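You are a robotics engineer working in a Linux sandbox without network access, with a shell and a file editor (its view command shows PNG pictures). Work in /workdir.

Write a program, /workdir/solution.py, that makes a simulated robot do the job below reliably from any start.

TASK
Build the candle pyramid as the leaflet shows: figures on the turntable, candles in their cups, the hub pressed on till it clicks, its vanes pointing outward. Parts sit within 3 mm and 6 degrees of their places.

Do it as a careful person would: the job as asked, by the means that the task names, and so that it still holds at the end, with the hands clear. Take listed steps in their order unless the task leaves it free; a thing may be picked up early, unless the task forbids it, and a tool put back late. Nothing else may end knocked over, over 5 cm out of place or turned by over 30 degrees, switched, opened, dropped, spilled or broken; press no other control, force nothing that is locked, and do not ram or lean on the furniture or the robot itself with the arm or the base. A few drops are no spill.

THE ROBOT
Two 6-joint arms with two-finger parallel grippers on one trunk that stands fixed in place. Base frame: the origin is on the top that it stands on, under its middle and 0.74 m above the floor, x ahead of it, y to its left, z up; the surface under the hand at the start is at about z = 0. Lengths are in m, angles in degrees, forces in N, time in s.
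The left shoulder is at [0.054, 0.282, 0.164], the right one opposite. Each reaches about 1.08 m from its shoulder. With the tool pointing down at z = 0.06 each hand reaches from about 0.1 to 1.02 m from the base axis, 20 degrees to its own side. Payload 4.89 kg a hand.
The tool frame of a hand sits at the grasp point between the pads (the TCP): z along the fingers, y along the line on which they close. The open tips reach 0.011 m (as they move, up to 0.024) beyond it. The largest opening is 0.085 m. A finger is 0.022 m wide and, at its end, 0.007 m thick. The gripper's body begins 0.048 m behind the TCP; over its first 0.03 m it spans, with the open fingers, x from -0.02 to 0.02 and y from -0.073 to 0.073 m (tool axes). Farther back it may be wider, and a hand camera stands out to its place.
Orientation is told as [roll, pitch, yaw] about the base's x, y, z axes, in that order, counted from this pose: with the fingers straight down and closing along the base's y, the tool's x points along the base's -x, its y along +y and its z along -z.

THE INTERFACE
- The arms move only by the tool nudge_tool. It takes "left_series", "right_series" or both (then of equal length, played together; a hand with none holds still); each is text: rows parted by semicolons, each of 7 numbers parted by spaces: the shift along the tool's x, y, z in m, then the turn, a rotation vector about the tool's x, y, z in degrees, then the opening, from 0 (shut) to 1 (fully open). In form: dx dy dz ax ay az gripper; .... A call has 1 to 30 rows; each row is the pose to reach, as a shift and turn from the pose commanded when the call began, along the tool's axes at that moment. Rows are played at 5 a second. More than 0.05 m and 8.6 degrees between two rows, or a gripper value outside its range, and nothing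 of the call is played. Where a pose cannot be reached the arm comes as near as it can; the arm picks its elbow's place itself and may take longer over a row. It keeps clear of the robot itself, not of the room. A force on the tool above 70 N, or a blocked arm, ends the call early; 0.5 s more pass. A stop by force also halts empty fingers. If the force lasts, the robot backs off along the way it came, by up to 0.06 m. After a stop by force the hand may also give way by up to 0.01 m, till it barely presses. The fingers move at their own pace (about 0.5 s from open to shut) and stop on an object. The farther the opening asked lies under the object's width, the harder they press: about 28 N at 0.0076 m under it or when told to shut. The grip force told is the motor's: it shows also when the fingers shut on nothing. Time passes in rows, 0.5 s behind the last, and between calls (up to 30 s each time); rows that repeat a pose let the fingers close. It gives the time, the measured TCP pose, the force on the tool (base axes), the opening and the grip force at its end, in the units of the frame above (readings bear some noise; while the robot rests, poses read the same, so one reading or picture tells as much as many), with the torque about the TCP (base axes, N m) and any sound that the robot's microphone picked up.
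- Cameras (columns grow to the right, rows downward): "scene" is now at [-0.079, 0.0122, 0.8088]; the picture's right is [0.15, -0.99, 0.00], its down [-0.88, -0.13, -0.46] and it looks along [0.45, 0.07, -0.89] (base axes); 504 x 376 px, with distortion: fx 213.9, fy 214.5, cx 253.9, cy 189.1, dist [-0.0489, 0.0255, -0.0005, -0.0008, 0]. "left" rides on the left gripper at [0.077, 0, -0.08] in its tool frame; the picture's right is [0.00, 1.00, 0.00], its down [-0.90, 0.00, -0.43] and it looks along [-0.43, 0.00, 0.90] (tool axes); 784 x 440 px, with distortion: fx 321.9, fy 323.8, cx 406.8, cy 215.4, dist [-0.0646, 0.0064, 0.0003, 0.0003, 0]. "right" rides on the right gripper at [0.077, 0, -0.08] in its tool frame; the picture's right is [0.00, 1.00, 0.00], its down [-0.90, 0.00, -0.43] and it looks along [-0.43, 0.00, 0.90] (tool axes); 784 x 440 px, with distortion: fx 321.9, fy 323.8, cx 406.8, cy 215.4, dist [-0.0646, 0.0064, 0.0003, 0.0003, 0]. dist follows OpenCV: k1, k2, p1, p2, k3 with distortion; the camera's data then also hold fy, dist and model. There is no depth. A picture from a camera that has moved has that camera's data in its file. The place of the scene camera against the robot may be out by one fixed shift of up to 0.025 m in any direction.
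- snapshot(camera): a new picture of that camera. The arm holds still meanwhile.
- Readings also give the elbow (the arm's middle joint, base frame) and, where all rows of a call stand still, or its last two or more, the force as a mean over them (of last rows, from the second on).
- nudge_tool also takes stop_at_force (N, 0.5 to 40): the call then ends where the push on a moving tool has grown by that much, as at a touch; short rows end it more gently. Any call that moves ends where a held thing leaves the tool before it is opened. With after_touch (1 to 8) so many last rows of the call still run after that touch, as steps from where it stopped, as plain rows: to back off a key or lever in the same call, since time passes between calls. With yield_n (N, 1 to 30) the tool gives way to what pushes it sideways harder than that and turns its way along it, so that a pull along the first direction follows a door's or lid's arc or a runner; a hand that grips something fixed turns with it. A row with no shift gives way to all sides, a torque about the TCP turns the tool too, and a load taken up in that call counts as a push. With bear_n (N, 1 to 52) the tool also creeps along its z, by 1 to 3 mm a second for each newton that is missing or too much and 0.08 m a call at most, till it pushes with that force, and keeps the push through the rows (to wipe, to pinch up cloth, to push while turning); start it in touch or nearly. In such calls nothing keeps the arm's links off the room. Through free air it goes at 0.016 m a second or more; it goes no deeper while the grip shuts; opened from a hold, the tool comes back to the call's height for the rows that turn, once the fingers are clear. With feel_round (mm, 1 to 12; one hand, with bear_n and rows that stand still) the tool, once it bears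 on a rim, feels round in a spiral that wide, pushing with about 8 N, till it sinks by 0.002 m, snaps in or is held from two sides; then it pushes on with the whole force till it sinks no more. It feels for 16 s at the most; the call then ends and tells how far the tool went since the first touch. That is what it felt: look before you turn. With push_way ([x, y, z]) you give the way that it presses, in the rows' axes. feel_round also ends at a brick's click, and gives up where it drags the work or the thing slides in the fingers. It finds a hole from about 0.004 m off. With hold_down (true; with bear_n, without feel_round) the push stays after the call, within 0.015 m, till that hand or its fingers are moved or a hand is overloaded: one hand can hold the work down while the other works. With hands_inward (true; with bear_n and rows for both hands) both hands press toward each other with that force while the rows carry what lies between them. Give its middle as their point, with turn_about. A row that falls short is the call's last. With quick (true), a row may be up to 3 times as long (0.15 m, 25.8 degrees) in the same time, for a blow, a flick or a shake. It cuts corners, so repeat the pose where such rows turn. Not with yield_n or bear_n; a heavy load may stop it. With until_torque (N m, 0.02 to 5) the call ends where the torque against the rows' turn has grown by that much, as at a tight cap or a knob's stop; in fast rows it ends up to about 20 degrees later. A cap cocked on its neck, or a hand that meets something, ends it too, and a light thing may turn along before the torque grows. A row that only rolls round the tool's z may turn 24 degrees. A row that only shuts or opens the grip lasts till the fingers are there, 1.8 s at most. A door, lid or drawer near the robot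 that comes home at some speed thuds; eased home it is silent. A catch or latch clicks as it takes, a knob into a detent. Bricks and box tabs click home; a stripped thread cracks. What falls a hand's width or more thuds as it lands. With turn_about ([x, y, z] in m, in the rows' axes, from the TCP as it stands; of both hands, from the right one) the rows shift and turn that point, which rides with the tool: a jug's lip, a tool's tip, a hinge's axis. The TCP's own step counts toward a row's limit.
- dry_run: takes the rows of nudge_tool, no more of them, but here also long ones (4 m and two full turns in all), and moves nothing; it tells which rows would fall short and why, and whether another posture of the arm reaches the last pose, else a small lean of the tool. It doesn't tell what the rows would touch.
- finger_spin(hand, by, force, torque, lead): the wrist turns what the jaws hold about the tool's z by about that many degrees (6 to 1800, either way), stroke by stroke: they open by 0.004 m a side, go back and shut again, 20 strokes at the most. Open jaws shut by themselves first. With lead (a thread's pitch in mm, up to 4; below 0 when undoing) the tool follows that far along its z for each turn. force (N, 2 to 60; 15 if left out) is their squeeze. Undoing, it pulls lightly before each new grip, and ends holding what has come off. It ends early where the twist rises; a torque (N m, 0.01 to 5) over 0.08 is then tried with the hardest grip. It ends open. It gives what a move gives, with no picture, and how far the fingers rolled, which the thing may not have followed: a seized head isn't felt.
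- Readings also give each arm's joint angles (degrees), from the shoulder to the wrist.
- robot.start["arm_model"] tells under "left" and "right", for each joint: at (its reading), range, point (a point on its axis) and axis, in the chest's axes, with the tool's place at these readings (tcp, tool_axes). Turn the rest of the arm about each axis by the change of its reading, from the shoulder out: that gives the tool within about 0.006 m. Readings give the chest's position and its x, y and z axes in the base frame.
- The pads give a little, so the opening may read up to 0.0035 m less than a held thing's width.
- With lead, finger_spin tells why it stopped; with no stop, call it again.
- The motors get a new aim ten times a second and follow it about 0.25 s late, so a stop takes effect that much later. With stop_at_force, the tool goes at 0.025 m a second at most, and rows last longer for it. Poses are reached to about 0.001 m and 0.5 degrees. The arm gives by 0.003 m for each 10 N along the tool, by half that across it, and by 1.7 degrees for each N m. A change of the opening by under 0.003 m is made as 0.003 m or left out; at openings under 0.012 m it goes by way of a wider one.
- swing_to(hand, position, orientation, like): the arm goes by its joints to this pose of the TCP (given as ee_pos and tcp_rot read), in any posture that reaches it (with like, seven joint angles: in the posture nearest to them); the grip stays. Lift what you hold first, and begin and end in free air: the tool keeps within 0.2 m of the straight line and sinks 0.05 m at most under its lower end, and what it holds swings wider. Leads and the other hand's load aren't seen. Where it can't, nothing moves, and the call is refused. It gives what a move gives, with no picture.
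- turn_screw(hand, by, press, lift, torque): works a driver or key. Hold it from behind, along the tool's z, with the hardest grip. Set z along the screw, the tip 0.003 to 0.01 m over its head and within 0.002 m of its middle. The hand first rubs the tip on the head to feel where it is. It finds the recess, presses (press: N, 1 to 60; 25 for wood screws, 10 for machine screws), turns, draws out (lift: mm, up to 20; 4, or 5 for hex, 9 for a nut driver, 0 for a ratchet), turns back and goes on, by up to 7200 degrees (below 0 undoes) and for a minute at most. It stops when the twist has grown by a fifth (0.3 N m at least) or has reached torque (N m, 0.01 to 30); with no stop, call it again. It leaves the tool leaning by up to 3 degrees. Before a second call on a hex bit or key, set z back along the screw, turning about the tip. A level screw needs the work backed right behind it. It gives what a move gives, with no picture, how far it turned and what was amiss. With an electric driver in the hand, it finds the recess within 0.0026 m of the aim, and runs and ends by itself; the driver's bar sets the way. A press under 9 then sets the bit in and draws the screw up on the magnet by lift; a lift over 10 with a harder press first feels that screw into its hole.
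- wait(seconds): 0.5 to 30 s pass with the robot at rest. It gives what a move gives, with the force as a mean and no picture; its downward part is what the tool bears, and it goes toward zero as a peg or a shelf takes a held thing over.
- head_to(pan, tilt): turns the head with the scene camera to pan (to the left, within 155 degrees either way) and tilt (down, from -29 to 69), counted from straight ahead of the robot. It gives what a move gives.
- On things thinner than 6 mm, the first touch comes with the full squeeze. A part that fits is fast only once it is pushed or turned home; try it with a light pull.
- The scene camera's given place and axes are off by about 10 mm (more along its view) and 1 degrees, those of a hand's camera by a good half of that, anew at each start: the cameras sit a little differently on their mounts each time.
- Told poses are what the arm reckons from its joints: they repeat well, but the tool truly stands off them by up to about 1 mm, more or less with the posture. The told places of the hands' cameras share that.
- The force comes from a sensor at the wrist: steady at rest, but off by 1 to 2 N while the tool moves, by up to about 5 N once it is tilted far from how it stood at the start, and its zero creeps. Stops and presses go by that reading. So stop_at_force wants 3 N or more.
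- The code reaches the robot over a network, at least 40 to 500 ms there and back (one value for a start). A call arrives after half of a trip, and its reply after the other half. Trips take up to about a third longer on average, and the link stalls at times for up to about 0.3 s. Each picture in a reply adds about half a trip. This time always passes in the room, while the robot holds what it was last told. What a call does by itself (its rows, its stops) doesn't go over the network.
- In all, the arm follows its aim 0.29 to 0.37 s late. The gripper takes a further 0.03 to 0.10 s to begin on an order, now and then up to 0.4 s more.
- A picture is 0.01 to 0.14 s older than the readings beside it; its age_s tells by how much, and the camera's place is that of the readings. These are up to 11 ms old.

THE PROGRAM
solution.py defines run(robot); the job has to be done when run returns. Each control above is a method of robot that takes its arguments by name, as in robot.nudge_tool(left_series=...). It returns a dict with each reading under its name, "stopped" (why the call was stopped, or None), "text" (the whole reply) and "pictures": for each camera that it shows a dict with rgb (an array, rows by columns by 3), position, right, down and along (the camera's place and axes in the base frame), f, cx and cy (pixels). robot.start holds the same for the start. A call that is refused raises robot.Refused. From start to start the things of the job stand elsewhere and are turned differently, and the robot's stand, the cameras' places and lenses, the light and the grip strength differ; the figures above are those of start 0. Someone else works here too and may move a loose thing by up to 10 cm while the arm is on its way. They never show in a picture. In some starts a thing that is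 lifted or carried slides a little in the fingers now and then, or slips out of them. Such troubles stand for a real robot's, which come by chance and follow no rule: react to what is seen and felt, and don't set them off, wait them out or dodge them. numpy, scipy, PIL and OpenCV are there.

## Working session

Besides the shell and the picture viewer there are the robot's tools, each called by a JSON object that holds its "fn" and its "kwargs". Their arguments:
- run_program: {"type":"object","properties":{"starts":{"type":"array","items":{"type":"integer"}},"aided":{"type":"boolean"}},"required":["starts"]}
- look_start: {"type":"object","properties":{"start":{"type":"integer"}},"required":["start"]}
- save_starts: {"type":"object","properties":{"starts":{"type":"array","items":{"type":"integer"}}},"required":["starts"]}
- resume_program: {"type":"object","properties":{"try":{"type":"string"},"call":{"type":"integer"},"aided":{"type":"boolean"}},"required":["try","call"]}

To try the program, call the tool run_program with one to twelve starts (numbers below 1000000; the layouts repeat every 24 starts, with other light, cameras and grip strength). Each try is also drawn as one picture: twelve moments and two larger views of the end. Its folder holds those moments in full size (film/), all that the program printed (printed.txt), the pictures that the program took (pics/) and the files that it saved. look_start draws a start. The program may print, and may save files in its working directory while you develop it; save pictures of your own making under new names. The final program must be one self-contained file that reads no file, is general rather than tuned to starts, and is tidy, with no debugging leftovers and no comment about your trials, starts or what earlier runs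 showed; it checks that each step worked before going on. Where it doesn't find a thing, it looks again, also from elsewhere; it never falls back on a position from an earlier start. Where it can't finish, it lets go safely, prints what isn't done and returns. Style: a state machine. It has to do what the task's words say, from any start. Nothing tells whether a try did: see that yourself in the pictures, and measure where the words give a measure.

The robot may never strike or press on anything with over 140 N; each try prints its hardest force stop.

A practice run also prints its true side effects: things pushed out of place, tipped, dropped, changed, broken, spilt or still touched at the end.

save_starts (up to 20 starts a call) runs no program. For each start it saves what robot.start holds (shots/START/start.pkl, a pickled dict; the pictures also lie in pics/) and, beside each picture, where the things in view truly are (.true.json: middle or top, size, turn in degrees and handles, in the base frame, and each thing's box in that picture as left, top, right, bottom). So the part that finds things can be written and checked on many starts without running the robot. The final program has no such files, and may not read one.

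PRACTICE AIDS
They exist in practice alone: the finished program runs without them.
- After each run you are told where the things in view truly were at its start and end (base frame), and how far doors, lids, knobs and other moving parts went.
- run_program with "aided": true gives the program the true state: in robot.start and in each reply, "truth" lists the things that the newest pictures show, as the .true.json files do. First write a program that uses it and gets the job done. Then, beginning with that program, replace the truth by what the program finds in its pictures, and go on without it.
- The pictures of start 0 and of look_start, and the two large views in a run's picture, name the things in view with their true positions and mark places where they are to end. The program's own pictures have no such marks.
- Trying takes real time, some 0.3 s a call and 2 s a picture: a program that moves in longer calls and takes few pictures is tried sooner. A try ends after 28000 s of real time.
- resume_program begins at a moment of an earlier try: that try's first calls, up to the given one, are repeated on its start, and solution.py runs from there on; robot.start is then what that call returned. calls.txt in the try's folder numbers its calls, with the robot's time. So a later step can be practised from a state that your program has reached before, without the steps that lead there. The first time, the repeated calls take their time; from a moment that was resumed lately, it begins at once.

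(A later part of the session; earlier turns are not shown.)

```bash
cd /workdir; cat t2.py; cat src/h_steps.py; cat src/j_job.py
```

```text
from dv import *
R='runs/037_start155/'
def shots(a,b): return [LS(f) for f in sorted(glob.glob(R+'shot_*.pkl')) if a<int(f[-8:-4])<=b]
S=shots(409,429); j=S[-1].job; c=j.cell
for up in (0,.012):
    h=Thing(HUB,j.over_seat(up))
    for k in range(2):
        h=tumbled(h,S); a=settle(h,S,c.things,doubt(4,4,8,5),(9,6,4,3)); find_spin(h,S,c.things); print(pp(h.pose),round(a,2),round(settle(h,S,c.things,TUMBLED),2))
S=shots(459,476); c=S[-1].job.cell; base=c.base
for reach, angle in ((0.1, 30), (0.01, 6)):
    steps = level_steps(itertools.product(spread(reach, reach / 10), repeat=2), spread(angle, angle / 6))
    most_alike(base, steps, base.middle, S, c.riders(base)); print(pp(base.pose))
print([t.kind.name for t in c.track(S)],pp(base.pose))
# ---------------------------------------------------------------- the steps of the leaflet

# A way to grip a part: the point between the pads, the width there and how far the finger tips pass it
# (millimetres), the best lean of the tool against the part, and the tool's turn about the part's x (degrees).
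Grip = collections.namedtuple("Grip", "at width depth lean roll", defaults=[0])
GRIPS = {
    TURNTABLE: [Grip((0, 0, 172), 6, 10, -15), Grip((0, 0, 95), 14, 10, -45)],
    SNOWMAN: [Grip((0, 0, 11), 25, 5, -30), Grip((0, 0, 31), 18, 8, -30)],
    FIR: [Grip((0, 0, 14.5), 28.6, 6, -30), Grip((0, 0, 28), 22.6, 6, -30)],
    POST: [Grip((0, 0, 149), 16, 18, -15), Grip((0, 0, 85), 15.6, 4, -45)],
    CROSSBAR: [Grip((0, 0, 9), 25.4, 6, 0), Grip((30, 0, 9), 18, 6, 0), Grip((0, 0, 6), 12, 6, 0, 90)],
    CANDLE: [Grip((0, 0, 50), 13.6, 14, -30), Grip((0, 0, 33), 13.6, 4, -45)],
    HUB: [Grip((0, 0, 16), 52, 8, -15)],
    VANE: [Grip((18, 0, 18), 8, 4, 0), Grip((8, 0, 19), 8, 4, 0), Grip((18, 0, 18), 12, 4, 0, 90)],
}
# The roll and pitch in which a part is let go so that it falls the right way up, or nearer to that.
RIGHTING = {VANE: [(-34, 25), (-15, 60), (-15, 80), (180, 0)], HUB: [(0, 0), (0, 55), (0, 90)],
            CROSSBAR: [(0, 0), (45, 0)], SNOWMAN: [(0, 0), (0, 98)], FIR: [(0, 102)], TURNTABLE: [(0, 106.5)],
            POST: [(0, 90)], CANDLE: [(0, 90)]}
LEANS = spread(180, 7.5)[1:]
MOST_TILT, MOST_SLOPE, MOST_RIGHTING, ROUGH_RIGHTING = 70, 15, 36, 55
PAD_GAP, DROP, SWEEP = 0.0025, 0.012, 0.045


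def grip_spins(kind):
    return np.array(spins({VANE: 1, CROSSBAR: 2}.get(kind, 24)))


def is_steep(tools):
    return angle_between(tools[:, :3, 2], -UP) < MOST_TILT


@functools.cache
def holds(kind):
    """(awkwardness, grip, tool pose in the part's frame) wherever the pads alone touch the part."""
    result = []
    for (rank, grip), lean, back in itertools.product(enumerate(GRIPS[kind]), LEANS, range(1 + (kind is VANE))):
        tool = shift(*np.array(grip.at) * MM) @ turn("x", grip.roll) @ tool_pose((0, 0, 0), 180 * back, lean)
        tool = tool @ shift(z=(grip.depth - finger_tip(grip.width)) * MM)
        skin = apply(inverse(tool), kind.skin)
        if all(solid.distance(skin).min() > (TIGHT if body is PALM else 0.0)
               for body in hand_kinds(round(grip.width) + 4) for solid in body.solids):
            result.append((1.5 * rank + abs(lean - grip.lean) / 25 + 0.6 * back, grip, tool))
    return result


class Grasp:
    """A way to take a part, and how awkward it is.

    pick and tool are the tool's poses in the part's frame before and after the pads shut. end is the
    pose that it brings the part to, and stopover where it lays the part down, if not on its seat.
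    """

    def __init__(self, arm, tool, grip, cost, roughly=False):
        self.arm, self.tool, self.width, self.cost = arm, tool, grip.width * MM, cost
        self.centre = (finger_tip(grip.width) - grip.depth) * MM * UP
        self.most_righting = (ROUGH_RIGHTING if roughly else MOST_RIGHTING) - 24 * bool(grip.roll)
        self.pick = self.way = self.opening = self.end = self.stopover = None
        self.uses = 0

    def suit_ground(self, room, part):
        """Keeps the pads off what the part lies on: they take it less deep, and roll a vane up as they shut."""
        pose = part.pose @ self.tool
        slope = 90 - angle_between(pose[:3, 1], UP)
        most_slope = np.interp(point(pose, self.centre)[2], (0.007, 0.014), (0, MOST_SLOPE))
        righting = (slope - np.clip(slope, -most_slope, most_slope)) * (part.kind is VANE)
        roll = np.radians(righting) * unit(np.cross(UP, pose[:3, 1]))
        pose = motion(np.r_[0, 0, 0, roll], point(pose, self.centre) - 0.006 * UP) @ pose
        pads = np.concatenate([hand_kinds(round((self.width + spare) / MM))[0].corners for spare in (0, PICK_SPARES[1])])
        upward = unit(pose[2, :3] * [1, 0, 1])
        rise = max(0.0, PAD_GAP - room.heights(apply(pose, pads)).min()) / (upward @ pose[2, :3])
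        self.tool, self.pick = (each @ shift(*upward * rise) for each in (self.tool, inverse(part.pose) @ pose))
        self.cost += rise / 0.005 + (abs(slope) + max(0.0, angle_between(pose[:3, 2], -UP) - 45)) / 15
        return abs(righting) < self.most_righting and np.max((self.centre - pads) @ upward) - rise > MM

    def plan_way_in(self, room, part):
        """Chooses the side from which the hand comes, and how wide open it is. Tells whether there is any."""
        pose, skin, least = part.pose @ self.pick, apply(part.pose, part.kind.skin), np.inf
        for (narrow, spare), (aslant, way) in itertools.product(enumerate(PICK_SPARES), enumerate((-pose[:3, 2], UP))):
            cost = 0.8 * narrow + 0.3 * aslant
            if cost < least:
                cost += room.strain(shifted(pose, way, 0.0, 0.03, STANDOFF) + raised(pose, LIFT), self.width + spare)
            pads = Thing(hand_kinds(round((self.width + spare) / MM) - 4)[0], pose)
            if cost < least and not hidden(skin - STANDOFF * way, skin, [pads]).any():
                least, self.way, self.opening = cost, way, self.width + spare
        self.cost += least + abs(room.linkage.joints(pose[None])[0][0, 5]) / 20
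        return least < np.inf


class Step:
    """A kind of part, the kind that takes it, its seat there and how deep it goes in (millimetres).

    push is the force that it needs, and sag the angle by which it hangs in its seat.
    """

    def __init__(self, kind, host, place, depth, angle=0, push=0, sag=0):
        self.kind, self.host, self.depth, self.push = kind, host, depth * MM, push
        self.local = turn("z", angle) @ shift(*np.array(place) * MM)
        self.rest = self.local @ turn("y", sag)
        self.part = None

    def seat(self, cell):
        return cell.all(self.host)[0].pose @ self.local

    def seats(self, cell):
        return self.seat(cell) @ np.array(spins(self.kind.turns or 24))

    def seat_for(self, cell, part):
        return nearest_alike(self.kind, self.seat(cell), part.pose)

    def is_seated(self, cell, part):
        miss = difference(self.seat_for(cell, part), part.pose)
        return length(miss[:3]) < 0.0025 and np.degrees(length(miss[3:5 if self.kind in SPINNING else 6])) < 5.5

    def complete(self, cell, part):
        part.attach(cell.all(self.host)[0])
        self.part, part.rest = part, self.rest

    def working_poses(self, tool):
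        return backed_off(tool, 0.0, 0.03, STANDOFF) + raised(tool, self.depth + HOVER)

    def placing_cost(self, room, tool, width):
        """Leaning toward the watching arm, or turning the own camera to its line, costs extra."""
        sideways = 0.4 * abs(tool[1, 0]) + max(0.0, -tool[1, 2] * room.linkage.mirror[1])
        return room.strain(self.working_poses(tool), width + RELEASE_SPARE) + sideways

    def grasps(self, rooms, part, seats, whim=0, roughly=False):
        """Ways to take a part so that it can be put on one of the seats, the easiest first, give or take a whim."""
        @functools.cache
        def placing(arm, width, *tool):
            return self.placing_cost(rooms[arm], np.reshape(tool, (4, 4)), width)

        options = [(cost + whim * DICE.random() + (part.pose[1, 3] * arm.linkage.mirror[1] > 0), arm, grip, tool)
                   for arm in rooms for cost, grip, tool in holds(part.kind)]
        found = []
        for cost, arm, grip, tool in sorted(options, key=lambda option: option[0]):
            while found and found[0].cost < cost:
                yield found.pop(0)
            tools = grip_spins(part.kind) @ tool
            for grasp in (Grasp(arm, each, grip, cost, roughly) for each in tools[is_steep(part.pose @ tools)]):
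                ends = seats[is_steep(seats @ grasp.tool)]
                if len(ends) and grasp.suit_ground(rooms[arm], part):
                    costs = [placing(arm, grasp.width, *np.round(end @ grasp.tool, 6).flat) for end in ends]
                    grasp.end = ends[np.argmin(costs)]
                    grasp.cost += min(costs) + whim * DICE.random()
                    if grasp.cost < np.inf and grasp.plan_way_in(rooms[arm], part):
                        bisect.insort(found, grasp, key=lambda each: each.cost)
        yield from found

    def ease(self, rooms, part, seats):
        return -next((grasp.cost for grasp in self.grasps(rooms, part, seats)), np.inf)

    def detours(self, cell, part, whim):
        """Grasps that lay the part down where it is easier to see and to take."""
        rooms, kind, seats = cell.rooms(part), part.kind, self.seats(cell)
        if not any(self.grasps(rooms, part, np.array(raised(part.pose, 0.02, 0.15, 0.3)), roughly=True)):
            return
        x, y, z = part.pose[2, :3]
        as_it_lies = np.degrees([np.arctan2(y, z), np.arctan2(-x, np.hypot(y, z))])
        for angles in [*RIGHTING[kind], as_it_lies]:
            rest = kind.resting(*angles, 0)
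            centred = turn("z", DICE.uniform(0, 360)) @ shift(*-point(rest, kind.middle)[:2]) @ rest
            stopovers = [shift(*spot) @ spin @ centred for spot in cell.free_spots(part) for spin in spins(8)]
            for stopover in sorted(stopovers, key=lambda pose: -self.ease(rooms, Thing(kind, pose), seats)):
                ends = shift(z=DROP) @ stopover @ grip_spins(kind)
                for grasp in itertools.islice(self.grasps(rooms, part, ends, whim, roughly=True), 2):
                    grasp.stopover = shift(z=-DROP) @ grasp.end
                    yield grasp


def sweeps(cell, part):
    """Ways to push a wedged part into the open with the shut fingers: the arm, its pose beside the part, the way."""
    rooms, skin, pads = cell.rooms(part), apply(part.pose, part.kind.skin), hand_kinds(0)[0]
    taken = cKDTree(np.concatenate([room.beads[:, :3] for room in rooms.values()]))
    ways = [way for way in unit(circle(1, 0)) if rooms[cell.arms[0]].wall_gaps(part.middle + 3 * SWEEP * way) > 0]
    ways.sort(key=lambda way: -np.prod([taken.query(skin + way * far)[0].min() for far in np.linspace(0, SWEEP, 7)]))
    places = sorted(thinned(skin[np.argsort(-skin[:, 2])], 0.015), key=lambda place: length(place - part.middle))
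    for way, pitch, place, yaw in itertools.product(ways[:8], (0, -25, 25, -50), places, DICE.permutation(12) * 30):
        tool = tool_pose((0, 0, 0), yaw, pitch) @ shift(z=-finger_tip(0) * MM)
        for depth in (0.02, 0.007):
            lowest = max(PAD_GAP, place[2] - depth) - apply(tool, pads.corners)[:, 2].min()
            far = shift(*(place - 0.2 * way)[:2], lowest) @ tool
            grazing, firm = (min(solid.crossing(apply(inverse(far), skin + lift * UP), -way[None] @ far[:3, :3]).min()
                                 for solid in pads.solids) for lift in (PAD_GAP, -2 * PAD_GAP))
            if firm < min(0.2, grazing + 0.01):
                poses = shifted(far, way, *np.linspace(grazing - 0.005, firm + SWEEP, 4))
                for arm, room in rooms.items():
                    if room.strain(poses + raised(poses[0], STANDOFF), 0.0) < np.inf:
                        yield arm, poses[0], poses[-1]


def leaflet_steps():
    return ([Step(TURNTABLE, BASE, (0, 0, 16), 18)]
            + [Step(kind, TURNTABLE, (33, 0, 27.5), 10.5, angle) for kind, angle in ((SNOWMAN, -90), (FIR, 90))]
            + [Step(POST, BASE, (*socket, 16), 16) for socket in SOCKETS]
            + [Step(CROSSBAR, BASE, (0, 0, 170), 46)]
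            + [Step(CANDLE, BASE, (*cup, 16), 13) for cup in CUPS]
            + [Step(HUB, TURNTABLE, (0, 0, 188.5), 11.5, push=30)]
            + [Step(VANE, HUB, (17.5, 0, 12.6), 12, angle, sag=4) for angle in (0, 180, 60, 240, 120, 300)])


# ---------------------------------------------------------------- the job

MOST_SETBACKS, MOST_USES = 12, 3
TOUCH, NUDGE, HARDEST = 4, 10, 40
OVER_RIM, SEATED, POST_TENON = 0.003, 0.0015, 0.016
FEELERS = np.array([(0, 0), (0, 0), (0, 0.8), (0, -0.8), (0.8, 0), (-0.8, 0)]) * MM


class State(enum.Enum):
    SURVEY = enum.auto()
    CHOOSE = enum.auto()
    SEEK = enum.auto()
    STUDY = enum.auto()
    APPROACH = enum.auto()
    SWEEP = enum.auto()
    GRIP = enum.auto()
    CARRY = enum.auto()
    LINE_UP = enum.auto()
    ENTER = enum.auto()
    BACK_OUT = enum.auto()
    THREAD = enum.auto()
    INSERT = enum.auto()
    RELEASE = enum.auto()
    PRESS = enum.auto()
    CHECK = enum.auto()
    RECOVER = enum.auto()
    INSPECT = enum.auto()
    SET_DOWN = enum.auto()
    FINISH = enum.auto()
    DONE = enum.auto()


class Job:
    """The state machine. Each state has the method of its name, which returns the next state."""

    def __init__(self, robot):
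        self.robot, self.cell, self.steps = robot, Cell(robot), leaflet_steps()
        self.state = State.SURVEY
        self.step = self.part = self.grasp = self.origin = self.rim = self.entry = None
        self.last_seen = np.r_[SURE_TABLE.mean(0), 0.0]
        self.misses, self.front_known = 0, True
        self.setbacks = collections.Counter()

    def advance(self):
        try:
            self.state = getattr(self, self.state.name.lower())()
        except (Setback, self.robot.Refused) as setback:
            print(f"{self.state.name}: {setback}")
            self.setbacks[self.step] += 1
            if self.state is State.FINISH:
                self.state = State.DONE
            elif self.setbacks[self.step] < MOST_SETBACKS:
                self.state = State.RECOVER
            else:
                self.state = State.FINISH if self.state is State.SET_DOWN else State.SET_DOWN

    @property
    def arm(self):
        return self.grasp.arm

    @property
    def holding(self):
        return any(self.cell.load(arm) for arm in self.cell.arms)

    @property
    def clicked(self):
        return "snap" in self.arm.heard or "click" in self.arm.heard

    def survey(self):
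        self.cell.survey()
        return State.CHOOSE

    def choose(self):
        self.step = next((step for step in self.steps if not step.part), None)
        if not self.step:
            return State.INSPECT
        return State.SEEK if self.cell.missing(PARTS) else State.STUDY

    def seek(self):
        self.cell.seek(PARTS, self.last_seen * [1, 1, 0])
        return State.STUDY if self.cell.loose(self.step.kind) else State.FINISH

    def study(self):
        """The snowman is to look outward, and his face shows only from nearby."""
        self.part = self.cell.loose(self.step.kind)[0]
        self.last_seen = self.part.middle
        self.front_known = self.part.kind is not SNOWMAN or self.cell.study_face(self.part)
        return State.APPROACH

    def approach(self):
        cell = self.cell
        cell.park_both()
        for self.part in self.most_urgent_first():
            whim = self.setbacks[self.step] // 2
            direct = self.step.grasps(cell.rooms(self.part), self.part, self.step.seats(cell), whim)
            ways = [direct] * self.front_known + [self.step.detours(cell, self.part, whim)]
            for self.grasp in (grasp for some in ways for grasp in itertools.islice(some, 10)):
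                tool = self.part.pose @ self.grasp.pick
                self.arm.open_to(self.grasp.opening)
                if cell.travel(self.arm, shifted(tool, self.grasp.way, STANDOFF), BARE, lambda goal: raised(tool, 0.0, LIFT)):
                    return State.GRIP
            if not is_in_holder(self.part):
                return State.SWEEP
        raise Setback(f"there is no way to take the {self.step.kind.name}")

    def sweep(self):
        """Pushes a part out of a place that is too narrow for the open fingers."""
        for arm, start, end in itertools.islice(sweeps(self.cell, self.part), 20):
            arm.open_to(0.0)
            if self.cell.travel(arm, raised(start, STANDOFF), BARE):
                if arm.slide(start, pace=0.003, force=TOUCH):
                    arm.slide(end, pace=0.002, force=TOUCH)
                self.lose_sight()
                raise Setback(f"the {self.part.kind.name} had to be pushed into the open")
        raise Setback(f"the {self.part.kind.name} is out of reach")

    def grip(self):
        cell, arm, part = self.cell, self.arm, self.part
        for ahead in ((STANDOFF, 0.0), (0.0,)):
            shots = [cell.look(arm)]
            settle(part, shots, cell.things, looseness(part) * [1.3, 1.3, 0.1, 0.3, 0.3, 1.7], (8, 5, 3, 1.5))
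            if agreement(part, shots, cell.things, trust=1.5) < 0.8 * part.kind.convincing:
                self.lose_sight()
                raise Setback(f"the {part.kind.name} is not where it was")
            if not arm.slide(*shifted(part.pose @ self.grasp.pick, self.grasp.way, *ahead)):
                self.lose_sight()
                raise Setback("the fingers met something")
        arm.open_to(0.0)
        if not 0.6 * self.grasp.width < arm.width < self.grasp.width + 0.004:
            self.lose_sight()
            raise Setback(f"the fingers shut to {arm.width / MM:.1f} mm")
        self.origin, arm.heard = part.pose, ""
        part.host, part.local = arm, inverse(self.grasp.tool)
        if not arm.slide(*raised(arm.aim, LIFT)):
            raise Setback(f"the {part.kind.name} does not come away")
        return State.CARRY if self.grasp.stopover is None else State.SET_DOWN

    def carry(self):
        cell, arm, step = self.cell, self.arm, self.step
        self.grasp.uses += 1
        cell.park(cell.other(arm))
        room, height = cell.room(arm), step.depth + HOVER
        tools = self.tool_for(step.seats(cell))
        costs = [step.placing_cost(room, tool, self.grasp.width) for tool in tools]
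        goals = [raised(tools[index], height)[0] for index in np.argsort(costs) if costs[index] < np.inf]
        if not cell.travel(arm, goals, BARE, lambda goal: raised(goal, -height)):
            raise Setback("there is no way to the seat")
        poses = step.working_poses(*raised(arm.pose, -height)) + self.pressing_poses(step.seat(cell))[:bool(step.push)]
        if not cell.watch(arm, self.part, step.seat(cell), poses):
            raise Setback("there is no place to watch from")
        self.misses, self.rim = 0, step.depth
        return State.LINE_UP

    def line_up(self):
        """Brings the part to just over the rim. The last bit is made by a tilt, which the arm does more finely."""
        arm, tilts = self.arm, self.part.kind is not CROSSBAR
        for near in np.linspace(0.8 if tilts else 0.45, 1.3, 7) * MM:
            self.measure(may_have_slid=True)
            goal = self.over_seat(self.rim) @ shift(*FEELERS[self.misses], OVER_RIM)
            miss = difference(self.part.pose, goal)
            if length(miss[:2]) < near and abs(miss[2]) < 1.5 * MM and length(miss[3:]) < near * (40 if tilts else 20):
                lever = self.part.pose[:3, 3] - arm.pose[:3, 3]
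                tilt = np.cross(lever, miss[:3] * [1, 1, 0]) / (lever @ lever) * tilts
                self.entry = motion(np.r_[0, 0, 0, tilt], arm.aim[:3, 3]) @ arm.aim
                return State.ENTER
            if not arm.slide(*raised(self.tool_for(goal), max(0.0, -miss[2]), 0.0), force=TOUCH):
                break
        raise Setback(f"the {self.part.kind.name} does not line up")

    def enter(self):
        """Lowers the part past the rim. A crossbar that is caught at one end tips in the fingers unfelt."""
        if not self.arm.slide(*raised(self.entry, 0.0, -2 * OVER_RIM), pace=MM, force=TOUCH):
            return State.BACK_OUT
        if self.part.kind is not CROSSBAR:
            return State.INSERT
        if self.rim > POST_TENON:
            return State.THREAD
        self.measure()
        return State.INSERT if angle_between(self.part.pose[:3, 2], UP) < 1.5 else State.BACK_OUT

    def back_out(self):
        self.arm.slide(self.entry)
        self.misses += 1
        if self.misses == len(FEELERS):
            raise Setback(f"the {self.part.kind.name} does not go in")
        return State.LINE_UP

    def thread(self):
        """Slides the crossbar down the axle to just over the posts."""
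        if not self.arm.slide(self.tool_for(self.over_seat(POST_TENON + OVER_RIM)), pace=2 * MM, force=TOUCH):
            return State.BACK_OUT
        self.misses, self.rim = 0, POST_TENON
        return State.LINE_UP

    def insert(self):
        arm, slack = self.arm, SEATED * (2 if self.step.push else 1)
        arm.slide(self.tool_for(self.over_seat(-0.003)), pace=MM, force=TOUCH)
        if self.height() > slack:
            arm.slide(*raised(arm.aim, -self.height() - 0.005), pace=MM, force=NUDGE)
        self.measure()
        return State.RELEASE if self.height() < slack else State.BACK_OUT

    def release(self):
        self.let_go()
        return State.PRESS if self.step.push else State.CHECK

    def press(self):
        """Presses on the middle of the part with the tips of the shut fingers, until it clicks."""
        arm = self.arm
        self.measure()
        arm.open_to(0.0)
        tools = self.pressing_poses(self.part.pose)
        if not self.step.is_seated(self.cell, self.part) or not self.cell.travel(arm, tools, BARE):
            raise Setback(f"the {self.part.kind.name} cannot be pressed as it sits")
        above = arm.aim
        for force in (self.step.push, HARDEST):
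            arm.slide(*raised(above, -0.012 - force * 0.4 * MM), pace=MM, force=force)
            arm.slide(above, force=HARDEST)
            if self.clicked:
                arm.slide(*raised(above, 0.04))
                return State.CHECK
        raise Setback(f"the {self.part.kind.name} does not click")

    def check(self):
        self.measure()
        if self.part.kind is SNOWMAN:
            self.cell.study_face(self.part)
        if not self.step.is_seated(self.cell, self.part):
            raise Setback(f"the {self.part.kind.name} does not sit right")
        self.step.complete(self.cell, self.part)
        return State.CHOOSE

    def recover(self):
        """A part that slips out over its seat is supposed to be there until the next look."""
        cell = self.cell
        if self.holding:
            self.arm.open_to(0.0)
            if self.arm.width < 0.003:
                print(f"The {self.part.kind.name} has slipped out.")
                self.lose_sight()
                if length((self.over_seat(0.0) - self.part.pose)[:2, 3]) < 0.02:
                    cell.things.append(Thing(self.part.kind, self.over_seat(SEATED)))
        for arm in cell.arms:
            cell.withdraw(arm)
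        return State.SURVEY if cell.floor else State.INSPECT

    def inspect(self):
        """Looks over all that is built, and opens the steps again whose parts are not in their places."""
        cell = self.cell
        cell.review()
        for step in self.steps:
            if step.part and not (step.part in cell.things and step.is_seated(cell, step.part)):
                print(f"The {step.kind.name} is no longer in its place.")
                step.part.attach(None)
                step.part = None
        if self.step and not self.step.part and self.part in cell.loose(self.step.kind) and cell.all(self.step.host):
            if self.clicked if self.step.push else self.step.is_seated(cell, self.part):
                self.step.complete(cell, self.part)
        due = next((step for step in self.steps if not step.part), None)
        if self.holding:
            usable = due is self.step and self.grasp.stopover is None and self.grasp.uses < MOST_USES
            return State.CARRY if usable else State.SET_DOWN
        return State.CHOOSE if due else State.FINISH

    def set_down(self):
        """Lays a held part down at its stopover or where it was taken from, or else on a free spot."""
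        cell = self.cell
        if self.holding:
            arm, pose = self.arm, self.origin if self.grasp.stopover is None else self.grasp.stopover
            poses = [pose] + [shift(*spot - pose[:2, 3]) @ pose for spot in cell.free_spots(self.part)]
            cell.withdraw(arm)
            cell.park(cell.other(arm))
            cell.travel(arm, (goal for each in poses for goal in raised(self.tool_for(each), 0.04, 0.1)), BARE)
            lowest = raised(arm.aim, (self.tool_for(pose) - arm.aim)[2, 3] - MM)[0]
            if arm.slide(*raised(lowest, 2 * DROP), force=TOUCH):
                arm.slide(lowest, pace=MM, force=TOUCH)
            self.let_go()
            self.lose_sight()
            self.setbacks[self.step] += 1
        return State.CHOOSE if self.setbacks[self.step] < MOST_SETBACKS else State.FINISH

    def finish(self):
        left = [step.kind.name for step in self.steps if not step.part]
        print(f"Not in place: {', '.join(left)}." if left else "The pyramid is built.")
        for arm in self.cell.arms:
            self.cell.withdraw(arm)
        self.cell.park_both()
        return State.DONE

    # What the states share.

    def most_urgent_first(self):
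        """The parts that suit the step: first any that is in the way, then the hardest to take as the last of them."""
        parts = self.cell.loose(self.step.kind)
        *sooner, last = [step for step in self.steps if step.kind is self.step.kind and not step.part]
        later = copy.copy(self.cell)
        later.things = [thing for thing in later.things if thing not in parts]
        later.things += [Thing(step.kind, step.seat(later)) for step in sooner]
        if sooner:
            parts.sort(key=lambda part: last.ease(later.rooms(), part, last.seats(later)))
        return sorted(parts, key=self.cell.is_over_base, reverse=True)

    def measure(self, may_have_slid=False):
        """Fits the part and all that is built to a picture from each hand."""
        cell, part = self.cell, self.part
        shots = [cell.look(arm) for arm in cell.arms]
        for gone in cell.track(shots, [part]):
            raise Setback(f"the {gone.kind.name} is not where it was")
        if may_have_slid:
            find_slid(part, self.arm.pose, shots, cell.things)
        if agreement(part, shots, cell.things) < 0.6 * part.kind.convincing:
            raise Setback(f"the {part.kind.name} is not where it should be")

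    def let_go(self):
        self.part.attach(None)
        self.arm.open_to(self.arm.width + RELEASE_SPARE)
        self.arm.slide(*backed_off(self.arm.aim, STANDOFF))

    def lose_sight(self):
        self.last_seen = self.part.middle
        self.cell.forget(self.part)

    def tool_for(self, pose):
        return pose @ inverse(self.part.local)

    def pressing_poses(self, pose):
        place = point(pose, self.part.kind.corners.max(0) * UP) + (finger_tip(0) + 10) * MM * UP
        return [tool_pose(place, heading(self.arm.pose) + yaw) for yaw in (180, 135, 225, 0)]

    def height(self):
        return (self.part.pose - self.step.seat(self.cell))[2, 3]

    def over_seat(self, height):
        return self.step.seat_for(self.cell, self.part) @ shift(z=height)


def run(robot):
    job = Job(robot)
    while job.state is not State.DONE:
        job.advance()
```

```bash
cd /workdir; cat src/c_vision.py
```

```text
# ---------------------------------------------------------------- vision

# Log red/green, log blue/green and log brightness against the table's: middles and spreads.
COLOURS = {
    "table": ((0.0, 0.0, -0.2), (0.05, 0.06, 0.9)),
    "white": ((0.09, 0.08, 0.0), (0.07, 0.08, 0.9)),
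    "snow": ((0.08, 0.07, -0.5), (0.08, 0.09, 1.4)),
    "steel": ((0.07, 0.05, -0.3), (0.1, 0.12, 1.2)),
    "black": ((0.07, 0.1, -1.6), (0.12, 0.12, 0.9)),
    "wood": ((0.3, -0.22, -0.35), (0.14, 0.16, 1.0)),
    "pale wood": ((0.235, -0.155, 0.0), (0.055, 0.08, 0.8)),
    "walnut": ((0.31, -0.11, -1.0), (0.14, 0.13, 0.8)),
    "brass": ((0.35, -0.8, -0.4), (0.3, 0.45, 1.5)),
    "red": ((1.0, 0.05, -1.2), (0.62, 0.25, 1.3)),
    "green": ((-0.31, -0.17, -1.0), (0.2, 0.17, 0.9)),
}


def tints(rgb):
    logs = np.log(rgb + 6.0)
    return np.stack([logs[..., 0] - logs[..., 1], logs[..., 2] - logs[..., 1], logs[..., 1]], -1)


def table_tint(rgb):
    """The colour of the table, which fills the greenest part of a picture from above."""
    pixels = tints(rgb[rgb[..., 1] > 60].astype(np.float32))
    greenness = pixels[:, 0] + pixels[:, 1]
    return np.median(pixels[greenness < np.percentile(greenness, 40)], 0)


def camera_pose(picture):
    pose = shift(*picture["position"])
    left, _, right = np.linalg.svd(np.array([picture["right"], picture["down"], picture["along"]]).T)
    pose[:3, :3] = left @ right
    return pose


def sample(image, pixels, method=cv2.INTER_CUBIC):
    return cv2.remap(image, pixels.astype(np.float32), None, method, borderMode=cv2.BORDER_REPLICATE)


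def convex_loop(flat):
    return cv2.convexHull(np.ascontiguousarray(flat, np.float32), clockwise=True, returnPoints=False).ravel()


def trace(loop, flat, spacing, most):
    """Points of a closed loop, evenly spaced in its flat picture, each with a second point just ahead."""
    ends = np.r_[0.0, np.cumsum(length(np.roll(flat, -1, 0) - flat))]
    count = int(np.clip(ends[-1] / spacing, 6, most))
    places = np.interp((np.arange(count) + 0.5) / count * ends[-1], ends, np.arange(len(ends)))
    index = np.minimum(places.astype(int), len(loop) - 1)
    sides = (np.roll(loop, -1, 0) - loop)[index]
    points = loop[index] + (places - index)[:, None] * sides
    return np.stack([points, points + 1e-4 * unit(sides)], 1)


class Shot:
    """One picture of a hand camera, and the hands as they stood when it was taken."""

    def __init__(self, picture, mount, table, hands):
        self.told = camera_pose(picture)
        self.pose = self.told @ mount
        self.hands = hands
        self.lens = [float(value) for value in (*map(picture.get, ("f", "fy", "cx", "cy")), *picture["dist"])]
        smooth = cv2.GaussianBlur(picture["rgb"].astype(np.float32), (0, 0), 0.7)
        self.image = (16 * (2.0 * smooth - smooth.mean(2, keepdims=True))).astype(np.int16)
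        self.size = np.array(smooth.shape[1::-1])
        colours = tints(smooth) - table
        self.likeness = {name: np.uint8(255 / (1 + length((colours - np.float32(middle)) / np.float32(width)) ** 4))
                         for name, (middle, width) in COLOURS.items()}
        dark = (self.likeness["black"] > 100).astype(np.uint8)
        self.open_view = np.pad(1 - cv2.dilate(cv2.erode(dark, np.ones((23, 23))), np.ones((31, 31)))[1:-1, 1:-1], 1)

    @property
    def frame(self):
        return self.pose

    def local(self, points):
        return (points - self.pose[:3, 3]) @ self.pose[:3, :3]

    def columns_and_rows(self, points):
        view = inverse(self.pose).astype(points.dtype)
        x, y, z = (view[:3, :3] @ points.reshape(-1, 3).T + view[:3, 3:]).reshape((3,) + points.shape[:-1])
        z = np.maximum(z, 0.002)
        x, y = x / z, y / z
        fx, fy, cx, cy, k1, k2, p1, p2, k3 = self.lens
        r = x * x + y * y
        gain = 1 + r * (k1 + r * (k2 + r * k3)) + 2 * (p1 * y + p2 * x)
        return (x * gain + p2 * r) * fx + cx, (y * gain + p1 * r) * fy + cy

    def project(self, points):
        return np.stack(self.columns_and_rows(points), -1)

    def shows(self, pixels):
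        return ((pixels > 3) & (pixels < self.size - 4)).all(-1)

    def glance(self, colour, points):
        """How like a colour the picture is at these points, and whether it shows them."""
        column, row = (np.int32(at.clip(0, size - 1) + 0.5)
                       for at, size in zip(self.columns_and_rows(points), self.size.tolist()))
        index = row * self.size[0] + column
        return self.likeness[colour].take(index) / np.float32(255), self.open_view.take(index)

    def without(self, things, kind):
        """The same picture with the colours of a kind toned down where known things show them."""
        result, toned = copy.copy(self), {solid.colour: self.likeness[solid.colour].copy() for solid in kind.solids}
        for thing in things:
            for loop, colour in self.loops(thing):
                if colour in toned:
                    corners = np.rint(self.project(apply(thing.pose, loop)).clip(-5000, 5000)).astype(np.int32)
                    cv2.fillPoly(toned[colour], [corners], 90)
        result.likeness = self.likeness | toned
        return result

    def loops(self, thing, rims=()):
        """The outlines of a thing's solids and the rims that face the camera, with their colours."""
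        eye = point(inverse(thing.pose), self.pose[:3, 3])
        for solid in thing.kind.solids:
            local = self.local(apply(thing.pose, solid.corners))
            if local[:, 2].min() > 0.02:
                yield solid.corners[convex_loop(local[:, :2] / local[:, 2:])], solid.colour
        for rim in rims:
            if unit(np.cross(rim[1] - rim[0], rim[2] - rim[1])) @ unit(eye - rim[0]) > 0.2:
                yield rim, ""


def hidden(eyes, points, things):
    """Which points cannot be seen from an eye because of these things."""
    result = np.zeros(len(points), bool)
    rays = points - eyes
    for thing in things:
        share = np.clip(np.sum((thing.middle - eyes) * rays, -1) / np.sum(rays * rays, -1), 0.0, 1.0)
        near = ~result & (length(eyes + share[:, None] * rays - thing.middle) < thing.kind.radius)
        if near.any():
            origins, local = apply(inverse(thing.pose), (points - rays)[near]), rays[near] @ thing.pose[:3, :3]
            result[near] = np.min([solid.crossing(origins, local) for solid in thing.kind.solids], 0) < 1
    return result


class Edges:
    """The edges that one picture shows along the outline of a thing."""

    def __init__(self, shot, thing, others, reach):
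        self.shot, self.thing = shot, thing
        self.points, self.normals, self.colours = self._outline(others, thing.kind.rims if reach < 3 else ())
        self.found, self.weights, self.agreement = np.zeros((0, 2)), np.zeros(0), np.zeros(0)
        if len(self.points):
            self._search(self.colours, reach)

    def _outline(self, others, rims):
        shot, pose = self.shot, self.thing.pose
        traces = [(trace(loop, shot.project(apply(pose, loop)).clip(-500, 1300), 2.5, 160), colour)
                  for loop, colour in shot.loops(self.thing, rims)]
        pairs = np.concatenate([pairs for pairs, _ in traces] + [np.zeros((0, 2, 3))])
        colours = np.array([colour for pairs, colour in traces for _ in pairs], str)
        points, pixels = pairs[:, 0], shot.project(apply(pose, pairs))
        eye = point(inverse(pose), shot.pose[:3, 3])
        keep = shot.shows(pixels[:, 0])
        for solid in self.thing.kind.solids:
            keep &= solid.crossing(eye, points - eye) > np.where(colours == solid.colour, 9.0, 1.0)
        blockers = [other for other in list(others) + shot.hands if other is not self.thing]
        keep[keep] = ~hidden(shot.pose[:3, 3], apply(pose, points[keep]), blockers)
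        normals = unit(pixels[:, 1] - pixels[:, 0]) @ np.array([[0.0, 1.0], [-1.0, 0.0]])
        return points[keep], normals[keep], colours[keep]

    def _search(self, colours, reach):
        pixels = self.shot.project(apply(self.thing.pose, self.points))
        steps = spread(reach + 2, 0.5)
        lines = pixels[:, None] + steps[:, None] * self.normals[:, None]
        slope = length(np.gradient(sample(self.shot.image, lines) / 16, 0.5, axis=1))
        like = np.ones(slope.shape)
        for colour in set(colours) - {""}:
            like[colours == colour] = sample(self.shot.likeness[colour], lines[colours == colour]) / 255
        before, peak, after, inner, outer = slope[:, 3:-5], slope[:, 4:-4], slope[:, 5:-3], like[:, :-8], like[:, 8:]
        steps = steps[4:-4]
        strength = np.clip((peak - 3) / 12, 0, 1) * (peak >= before) * (peak >= after)
        merit = strength * np.sqrt(peak) * (0.3 + inner) * (1.6 - outer) / (1 + (steps / reach) ** 2)
        best = np.arange(len(pixels)), merit.argmax(1)
        bend = np.minimum(before[best] - 2 * peak[best] + after[best], -1e-6)
        offsets = steps[best[1]] + np.clip(0.25 * (before[best] - after[best]) / bend, -0.5, 0.5)
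        self.found = pixels + offsets[:, None] * self.normals
        self.weights = strength[best] * (0.3 + 0.7 * inner[best])
        self.agreement = np.minimum(2 * strength[best], 1) * np.minimum(2 * inner[best], 1) / (1 + (offsets / 1.2) ** 4)

    def contrast(self, poses):
        """How well the outline would part the thing's colours from what lies around, at each of these poses."""
        shot, total = self.shot, np.zeros(len(poses))
        reach = 0.0013 * shot.lens[0] / length(shot.local(self.thing.middle))
        for colour in set(self.colours):
            some = np.flatnonzero(self.colours == colour)[::len(self.points) // 80 + 1]
            pixels = shot.project(np.float32(apply(poses, self.points[some])))
            sides = [np.float32(pixels + side * reach * self.normals[some]) for side in (-1, 1)]
            inner, outer = (sample(shot.likeness[colour], side, cv2.INTER_NEAREST) / 255 for side in sides)
            step = np.subtract(*(sample(shot.image, side, cv2.INTER_NEAREST) / np.float32(16) for side in sides))
            total += np.sum(np.minimum(length(step) / 30, 1) * inner * (1.6 - outer), 1)
        return total

    def equations(self, movers):
        """The rows, misses and weights of the least-squares problem for small motions of the movers."""
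        places = apply(self.thing.pose, self.points)
        pixels = self.shot.project(places + np.r_[np.zeros((1, 3)), 1e-5 * np.eye(3)][:, None])
        misses = np.sum((self.found - pixels[0]) * self.normals, 1)
        slopes = np.sum((pixels[1:] - pixels[0]) * self.normals, 2).T / 1e-5
        rows = np.zeros((len(places), len(movers), 6))
        for index, members in enumerate(movers):
            for member in members:
                sign = self.thing.rides_on(member) - (member is self.shot)
                if sign:
                    axes, pivot = member.frame[:3, :3], member.frame[:3, 3]
                    rows[:, index] = sign * np.c_[slopes @ axes, np.cross(places - pivot, slopes) @ axes]
        return rows.reshape(-1, 6 * len(movers)), misses, np.abs(self.weights)


def doubt(across, up, tilt, spin):
    """How far something may be from where it is believed to be: millimetres and degrees."""
    return np.r_[np.array([across, across, up]) * MM, np.radians([tilt, tilt, spin])]


RESTING = doubt(4, 0.2, 0.2, 5)
TUMBLED = doubt(4, 2, 3, 5)
LEVEL = doubt(30, 0.05, 0.01, 10)
MOUNT_PLAY = doubt(10, 10, 1, 1)


def looseness(thing):
    """The doubt about a part that is being handled. The crossbar cannot roll in the pads, nor the snowman spin."""
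    return doubt(3, 3, 3, 3) * [1, 1, 1, 0.02 if thing.kind is CROSSBAR else 1, 1, 0.02 if thing.kind is SNOWMAN else 1]


class Fit:
    """Moves things and cameras until the outlines lie on the edges in the pictures.

    freedoms are pairs of a list of things or shots that move as one, and their doubt.
    """

    def __init__(self, freedoms):
        self.movers = [members for members, _ in freedoms]
        self.doubts = np.concatenate([doubts for _, doubts in freedoms])
        self.moved = np.zeros(len(self.doubts))

    def solve(self, edges, tolerance):
        rows, misses, weights = map(np.concatenate, zip(*(each.equations(self.movers) for each in edges)))
        rows, change = rows * self.doubts, np.zeros(len(self.doubts))
        for _ in range(3):
            weighted = rows.T * weights / (1 + ((misses - rows @ change) / tolerance) ** 2)
            change = np.linalg.solve(weighted @ rows + np.eye(len(change)), weighted @ misses - self.moved)
        self.moved += change
        for members, step in zip(self.movers, (change * self.doubts).reshape(-1, 6)):
            for member in members:
                member.pose = member.frame @ motion(step, np.zeros(3)) @ inverse(member.frame) @ member.pose

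    def run(self, things, shots, others, reaches=(5, 3, 1.5)):
        for reach in reaches:
            edges = [Edges(shot, thing, others, reach) for shot in shots for thing in things]
            self.solve(edges, reach / 3)
        return edges


def agreement(thing, shots, others, trust=0.0):
    """The share of a thing's visible outline that the pictures bear out; trust where they do not show it."""
    scores = [score for shot in shots for score in Edges(shot, thing, others, 2).agreement]
    return np.mean(scores + [trust] * 10)


def support(thing, shots, others):
    """The points of a thing's outline that the pictures bear out, less a little for each that they do not."""
    return sum(np.sum(Edges(shot, thing, others, 2).agreement - 0.2) for shot in shots)


def is_gone(thing, shots, others):
    return agreement(thing, shots, others, trust=1.5) < 0.65 * thing.kind.convincing


def probes(kind, pose):
    """For each colour, points in and beside a thing that show it (weights over 0) or that do not."""
    dice, table = np.random.default_rng(0), {}
    up = pose[2, :3]
    for solid in kind.solids:
        count = int(np.clip(np.sqrt(solid.area) / 0.006, 4, 16))
        first, second = dice.choice(solid.corners, (2, count))
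        inside = 0.2 * solid.middle + 0.8 * (first + dice.random((count, 1)) * (second - first))
        loop = solid.corners[convex_loop(apply(pose, solid.corners)[:, :2])]
        pairs = trace(loop, apply(pose, loop)[:, :2], 0.015, 16)
        beside = pairs[:, 0] + (0.005 + 0.03 * np.sqrt(solid.area)) * unit(np.cross(up, pairs[:, 1] - pairs[:, 0]))
        for other in kind.solids:
            if other.colour == solid.colour:
                beside = beside[np.isinf(other.crossing(beside + up, -up[None]))]
        around = {kind.solids[0].colour: [(solid.colour, beside, -0.7)], "snow": [("table", beside, 1.0)]}
        for colour, points, sign in [(solid.colour, inside, 1.0)] + around.get(solid.colour, []):
            table.setdefault(colour, []).extend(np.r_[at, sign * count / len(points)] for at in points)
    return {colour: np.array(rows) for colour, rows in table.items()}


def resemblance(kind, poses, shots):
    """How well the colours in the pictures go with a thing at each of these poses, from -1 to 1."""
    total, seen = np.zeros(len(poses)), np.zeros(len(poses))
    for colour, rows in probes(kind, poses[0]).items():
        weights = np.float32(rows[:, 3])
        seen += 0.5 * np.abs(weights).sum()
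        for some in np.array_split(np.arange(len(poses)), len(poses) // 300 + 1):
            points = np.float32(apply(poses[some], rows[:, :3]))
            for shot in shots:
                like, shown = shot.glance(colour, points)
                total[some] += ((2 * like - 1) * shown) @ weights
                seen[some] += shown @ np.abs(weights)
    return total / seen


def most_alike(thing, steps, pivot, shots, riders=()):
    """Moves a thing by that one of the steps which suits its colours, and those of its riders, best."""
    moves = motion(np.r_[np.zeros((1, 6)), steps], pivot)
    scores = sum(resemblance(each.kind, moves @ each.pose, shots) for each in (thing, *riders))
    thing.pose = moves[scores.argmax()] @ thing.pose


def level_steps(places, yaws):
    return np.array([[x, y, 0, 0, 0, np.radians(yaw)] for x, y in places for yaw in yaws]).reshape(-1, 6)


def guesses(kind, rest, shots, area, count):
    """The likeliest poses, by colour, of things that rest in this way within an area (low, high)."""
    key = kind.solids[0]
    middle = point(rest, key.middle)
    width = min(cv2.minAreaRect(apply(rest, key.corners)[:, :2].astype(np.float32))[1])
    step = np.clip(width / 5, 0.003, 0.012)
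    grid = np.stack(np.meshgrid(*map(np.arange, *area, (step, step)), middle[2]), -1, dtype=np.float32)[:, :, 0]
    like, shown = np.array([shot.glance(key.colour, grid) for shot in shots]).swapaxes(0, 1)
    evidence = cv2.blur((like * shown).sum(0) / (shown.sum(0) + 0.2), (int(0.5 * width / step) | 1,) * 2).ravel()
    upright = abs(rest[2, 2]) > 0.999
    period = 360 if not upright else 360 / kind.turns if kind.turns and kind is not SNOWMAN else 1
    swing = np.clip(np.degrees(1.5 * step / length((apply(rest, kind.corners) - middle)[:, :2]).max()), 6, 15)
    yaws = np.arange(0, period, swing)
    places = grid.reshape(-1, 3)[np.argsort(-evidence)[:min(60000 // len(yaws), np.sum(evidence > 0.35))]] - middle
    poses = np.tile(motion(level_steps([(0, 0)], yaws), middle) @ rest, (len(places), 1, 1))
    poses[:, :3, 3] += np.repeat(places, len(yaws), 0)
    scores = resemblance(kind, poses, shots) if len(poses) else np.zeros(1)
    for _ in range(count):
        if scores.max() < 0.1:
            return
        thing = Thing(kind, poses[scores.argmax()])
        scores[length(apply(poses, key.middle[None])[:, 0] - point(thing.pose, key.middle)) < max(width, 0.02)] = 0
        finer = level_steps(itertools.product(spread(step, step / 3), repeat=2), spread(swing, swing / 3))
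        most_alike(thing, finer, point(thing.pose, key.middle), shots)
        yield thing


def best_views(shots, place, count):
    """So many of the pictures: those that show a place from nearest by."""
    return sorted(shots, key=lambda shot: length(shot.local(place)) - shot.shows(shot.project(place)))[:count]


def best_agreeing(thing, poses, shots, others):
    """Puts a thing at that one of the poses which suits the edges best."""
    rest = [other for other in others if other is not thing]
    thing.pose = max(poses, key=lambda pose: agreement(Thing(thing.kind, pose), shots, rest))


def find_spin(thing, shots, others):
    """Tells by the edges how a thing whose outline is round is turned about its own axis."""
    step = {BASE: 90, HUB: 6, TURNTABLE: 5}.get(thing.kind)
    if step:
        poses = [thing.pose @ turn("z", angle) for angle in sorted(spread(180 / thing.kind.turns, step)[1:], key=abs)]
        best_agreeing(thing, poses, best_views(shots, thing.middle, 3), others)


def find_face(snowman, shots, others):
    """Turns the snowman to where an orange spot shows his nose. Tells whether one does."""
    poses = snowman.pose @ np.array(spins(360))
    marks, scores = apply(poses, NOSE).reshape(-1, 3), np.zeros(len(poses))
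    for shot in shots:
        pixels = shot.project(marks)
        ring = circle(2.5, 0)[:, :2] * MM * shot.lens[0] / length(shot.local(snowman.middle))
        red, blue, _ = tints(sample(shot.image, pixels[:, None] + np.r_[[(0, 0)], ring]).clip(0) / 16).T
        orange = np.minimum(red, -blue - 0.25 * red).clip(0)
        seen = shot.shows(pixels) & ~hidden(shot.pose[:3, 3], marks, others + shot.hands)
        scores += (((orange[0] - np.median(orange[1:], 0)) * seen).reshape(len(poses), -1).mean(1) - 0.2).clip(0)
    if scores.max() < 0.08:
        return False
    snowman.pose = poses[scores.argmax()]
    return True


def settle(thing, shots, others, doubts, reaches=(5, 3, 1.5)):
    """Fits one thing to the pictures, and tells how well it agrees with them."""
    Fit([([thing], doubts)]).run([thing], shots, others, reaches)
    return agreement(thing, shots, others)


def find_slid(thing, tool, shots, others):
    """Moves a held thing to where it has slid or swung between the pads, if clearly more edges speak for that."""
    others = [other for other in others if other is not thing]
    slides = np.array(list(itertools.product(spread(0.012, 0.002), spread(0.02, 0.002), spread(0.8, 0.06))))
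    steps = np.c_[slides[:, :2] @ tool[:3, [0, 2]].T, np.outer(slides[:, 2] ** 3 + slides[:, 2] / 5, tool[:3, 1])]
    poses = motion(steps, tool[:3, 3]) @ thing.pose
    scores = sum(Edges(shot, thing, others, 3).contrast(poses) for shot in shots)
    best, share = 1.05 * support(thing, shots, others), agreement(thing, shots, others)
    for _ in range(4):
        trial = Thing(thing.kind, poses[scores.argmax()])
        scores[length((slides - slides[scores.argmax()]) / [0.004, 0.004, 0.3]) < 1] = 0
        Fit([([trial], looseness(thing))]).run([trial], shots, others, (6, 4, 2.5, 1.5))
        if (score := support(trial, shots, others)) > best and agreement(trial, shots, others) > share:
            thing.pose, best = trial.pose, score


def overlap(thing, other):
    middle = apply(inverse(other.pose) @ thing.pose, thing.kind.solids[0].middle[None])
    return min(solid.distance(middle)[0] for solid in other.kind.solids) < (5 if thing.kind is other.kind else 1) * MM


def is_borne(thing, others):
    """Whether a thing touches the table or another thing."""
    skin = apply(thing.pose, thing.kind.skin)
    gaps = [solid.distance(apply(inverse(other.pose), skin)).min() for other in others for solid in other.kind.solids]
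    return abs(min([skin[:, 2].min(), *gaps])) < 0.003


def tumbled(thing, shots):
    """A copy of a thing, lifted and tipped as its colours suggest."""
    thing = Thing(thing.kind, thing.pose)
    for size in (1.0, 0.6, 0.3):
        most_alike(thing, DICE.normal(size=(1500, 6)) * doubt(5, 6, 12, 8) * size, thing.middle, shots)
    return thing


def search(kind, shots, area, others, count=1, fallen=False):
    """Up to so many things of one kind that the pictures show in an area, besides the known ones.

    A fallen thing may lie on its side, on top of something or against it.
    """
    found, rests, doubts = [], kind.stands, RESTING
    if fallen:
        rests, doubts = [each for rest in kind.stands + kind.lies for each in raised(rest, 0.0, 0.02)], TUMBLED
    reaches = [reach for reach in (20, 13, 9) if reach < 170 * kind.radius] + [6, 4, 3]
    for toned_down, spare in ((True, 2), (False, 2), (True, 8), (False, 16))[:3 if fallen else 4]:
        fresh = [shot.without(others + found, kind) for shot in shots] if toned_down else shots
        things = [thing for rest in rests for thing in guesses(kind, rest, fresh, area, kind.count + spare)]
        things += [tumbled(thing, fresh) for thing in things if fallen]
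        scores = [settle(thing, shots, others + found, doubts, reaches) for thing in things]
        for score, thing in sorted(zip(scores, things), key=lambda find: -find[0] - (fallen and is_borne(find[1], others))):
            if score > 0.6 * kind.convincing and not any(overlap(thing, other) for other in others + found):
                find_spin(thing, shots, others)
                if settle(thing, shots, others + found, doubts, (2, 1.5)) > kind.convincing:
                    found.append(thing)
                if len(found) == count:
                    return found
    return found


def calibrate(views, area):
    """The base, and how each camera truly sits, from pictures of the base: a list for each camera."""
    edges = []
    for shot in sum(views, []):
        for base in guesses(BASE, shift(), [shot], area, 1):
            settle(base, [shot], [], doubt(10, 15, 1.5, 10), (6, 4, 3))
            find_spin(base, [shot], [])
            if settle(base, [shot], [], doubt(10, 15, 1.5, 10)) > 0.65:
                edges.append(Edges(shot, base, [], 2))
    if any(sum(each.shot in shots for each in edges) < 3 for shots in views):
        return None
    base = Thing(BASE, edges[0].thing.pose)
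    base.pose = aligned(base.pose, shift(*base.pose[:2, 3]))
    for each in edges:
        if each.thing.pose[:, 0] @ base.pose[:, 0] < 0:
            each.points = apply(turn("z", 180), each.points)
        each.thing = base
    fit = Fit([([base], LEVEL)] + [(shots, MOUNT_PLAY) for shots in views])
    for tolerance in (30, 10):
        fit.solve(edges, tolerance)
    fit.run([base], [each.shot for each in edges], [], (3, 2, 1.5))
    return base


def refine_mounts(views, things):
    """Calibrates the cameras more finely, on all the things whose shapes are well known."""
    marks = [thing for thing in things if thing.kind is not LEAFLET]
    freedoms = [([thing], LEVEL if thing.kind is BASE else doubt(4, 0.3, 0.5, 5)) for thing in marks]
    Fit(freedoms + [(shots, MOUNT_PLAY) for shots in views]).run(marks, sum(views, []), things, (3, 2, 1.5))


def table_area(shots):
    """The nearest right and the farthest left corner of the table."""
    grid = np.stack(np.meshgrid(np.arange(-0.2, 1.1, 0.005), np.arange(-1.0, 1.0, 0.005), 0.0), -1)[:, :, 0]
    votes = sum(np.prod(shot.glance("table", grid), 0) > 0.5 for shot in shots)
    top = cv2.morphologyEx((votes > 0).astype(np.uint8), cv2.MORPH_OPEN, np.ones((7, 7)))
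    return np.percentile(grid[top > 0, :2], (0.5, 99.5), axis=0)
```

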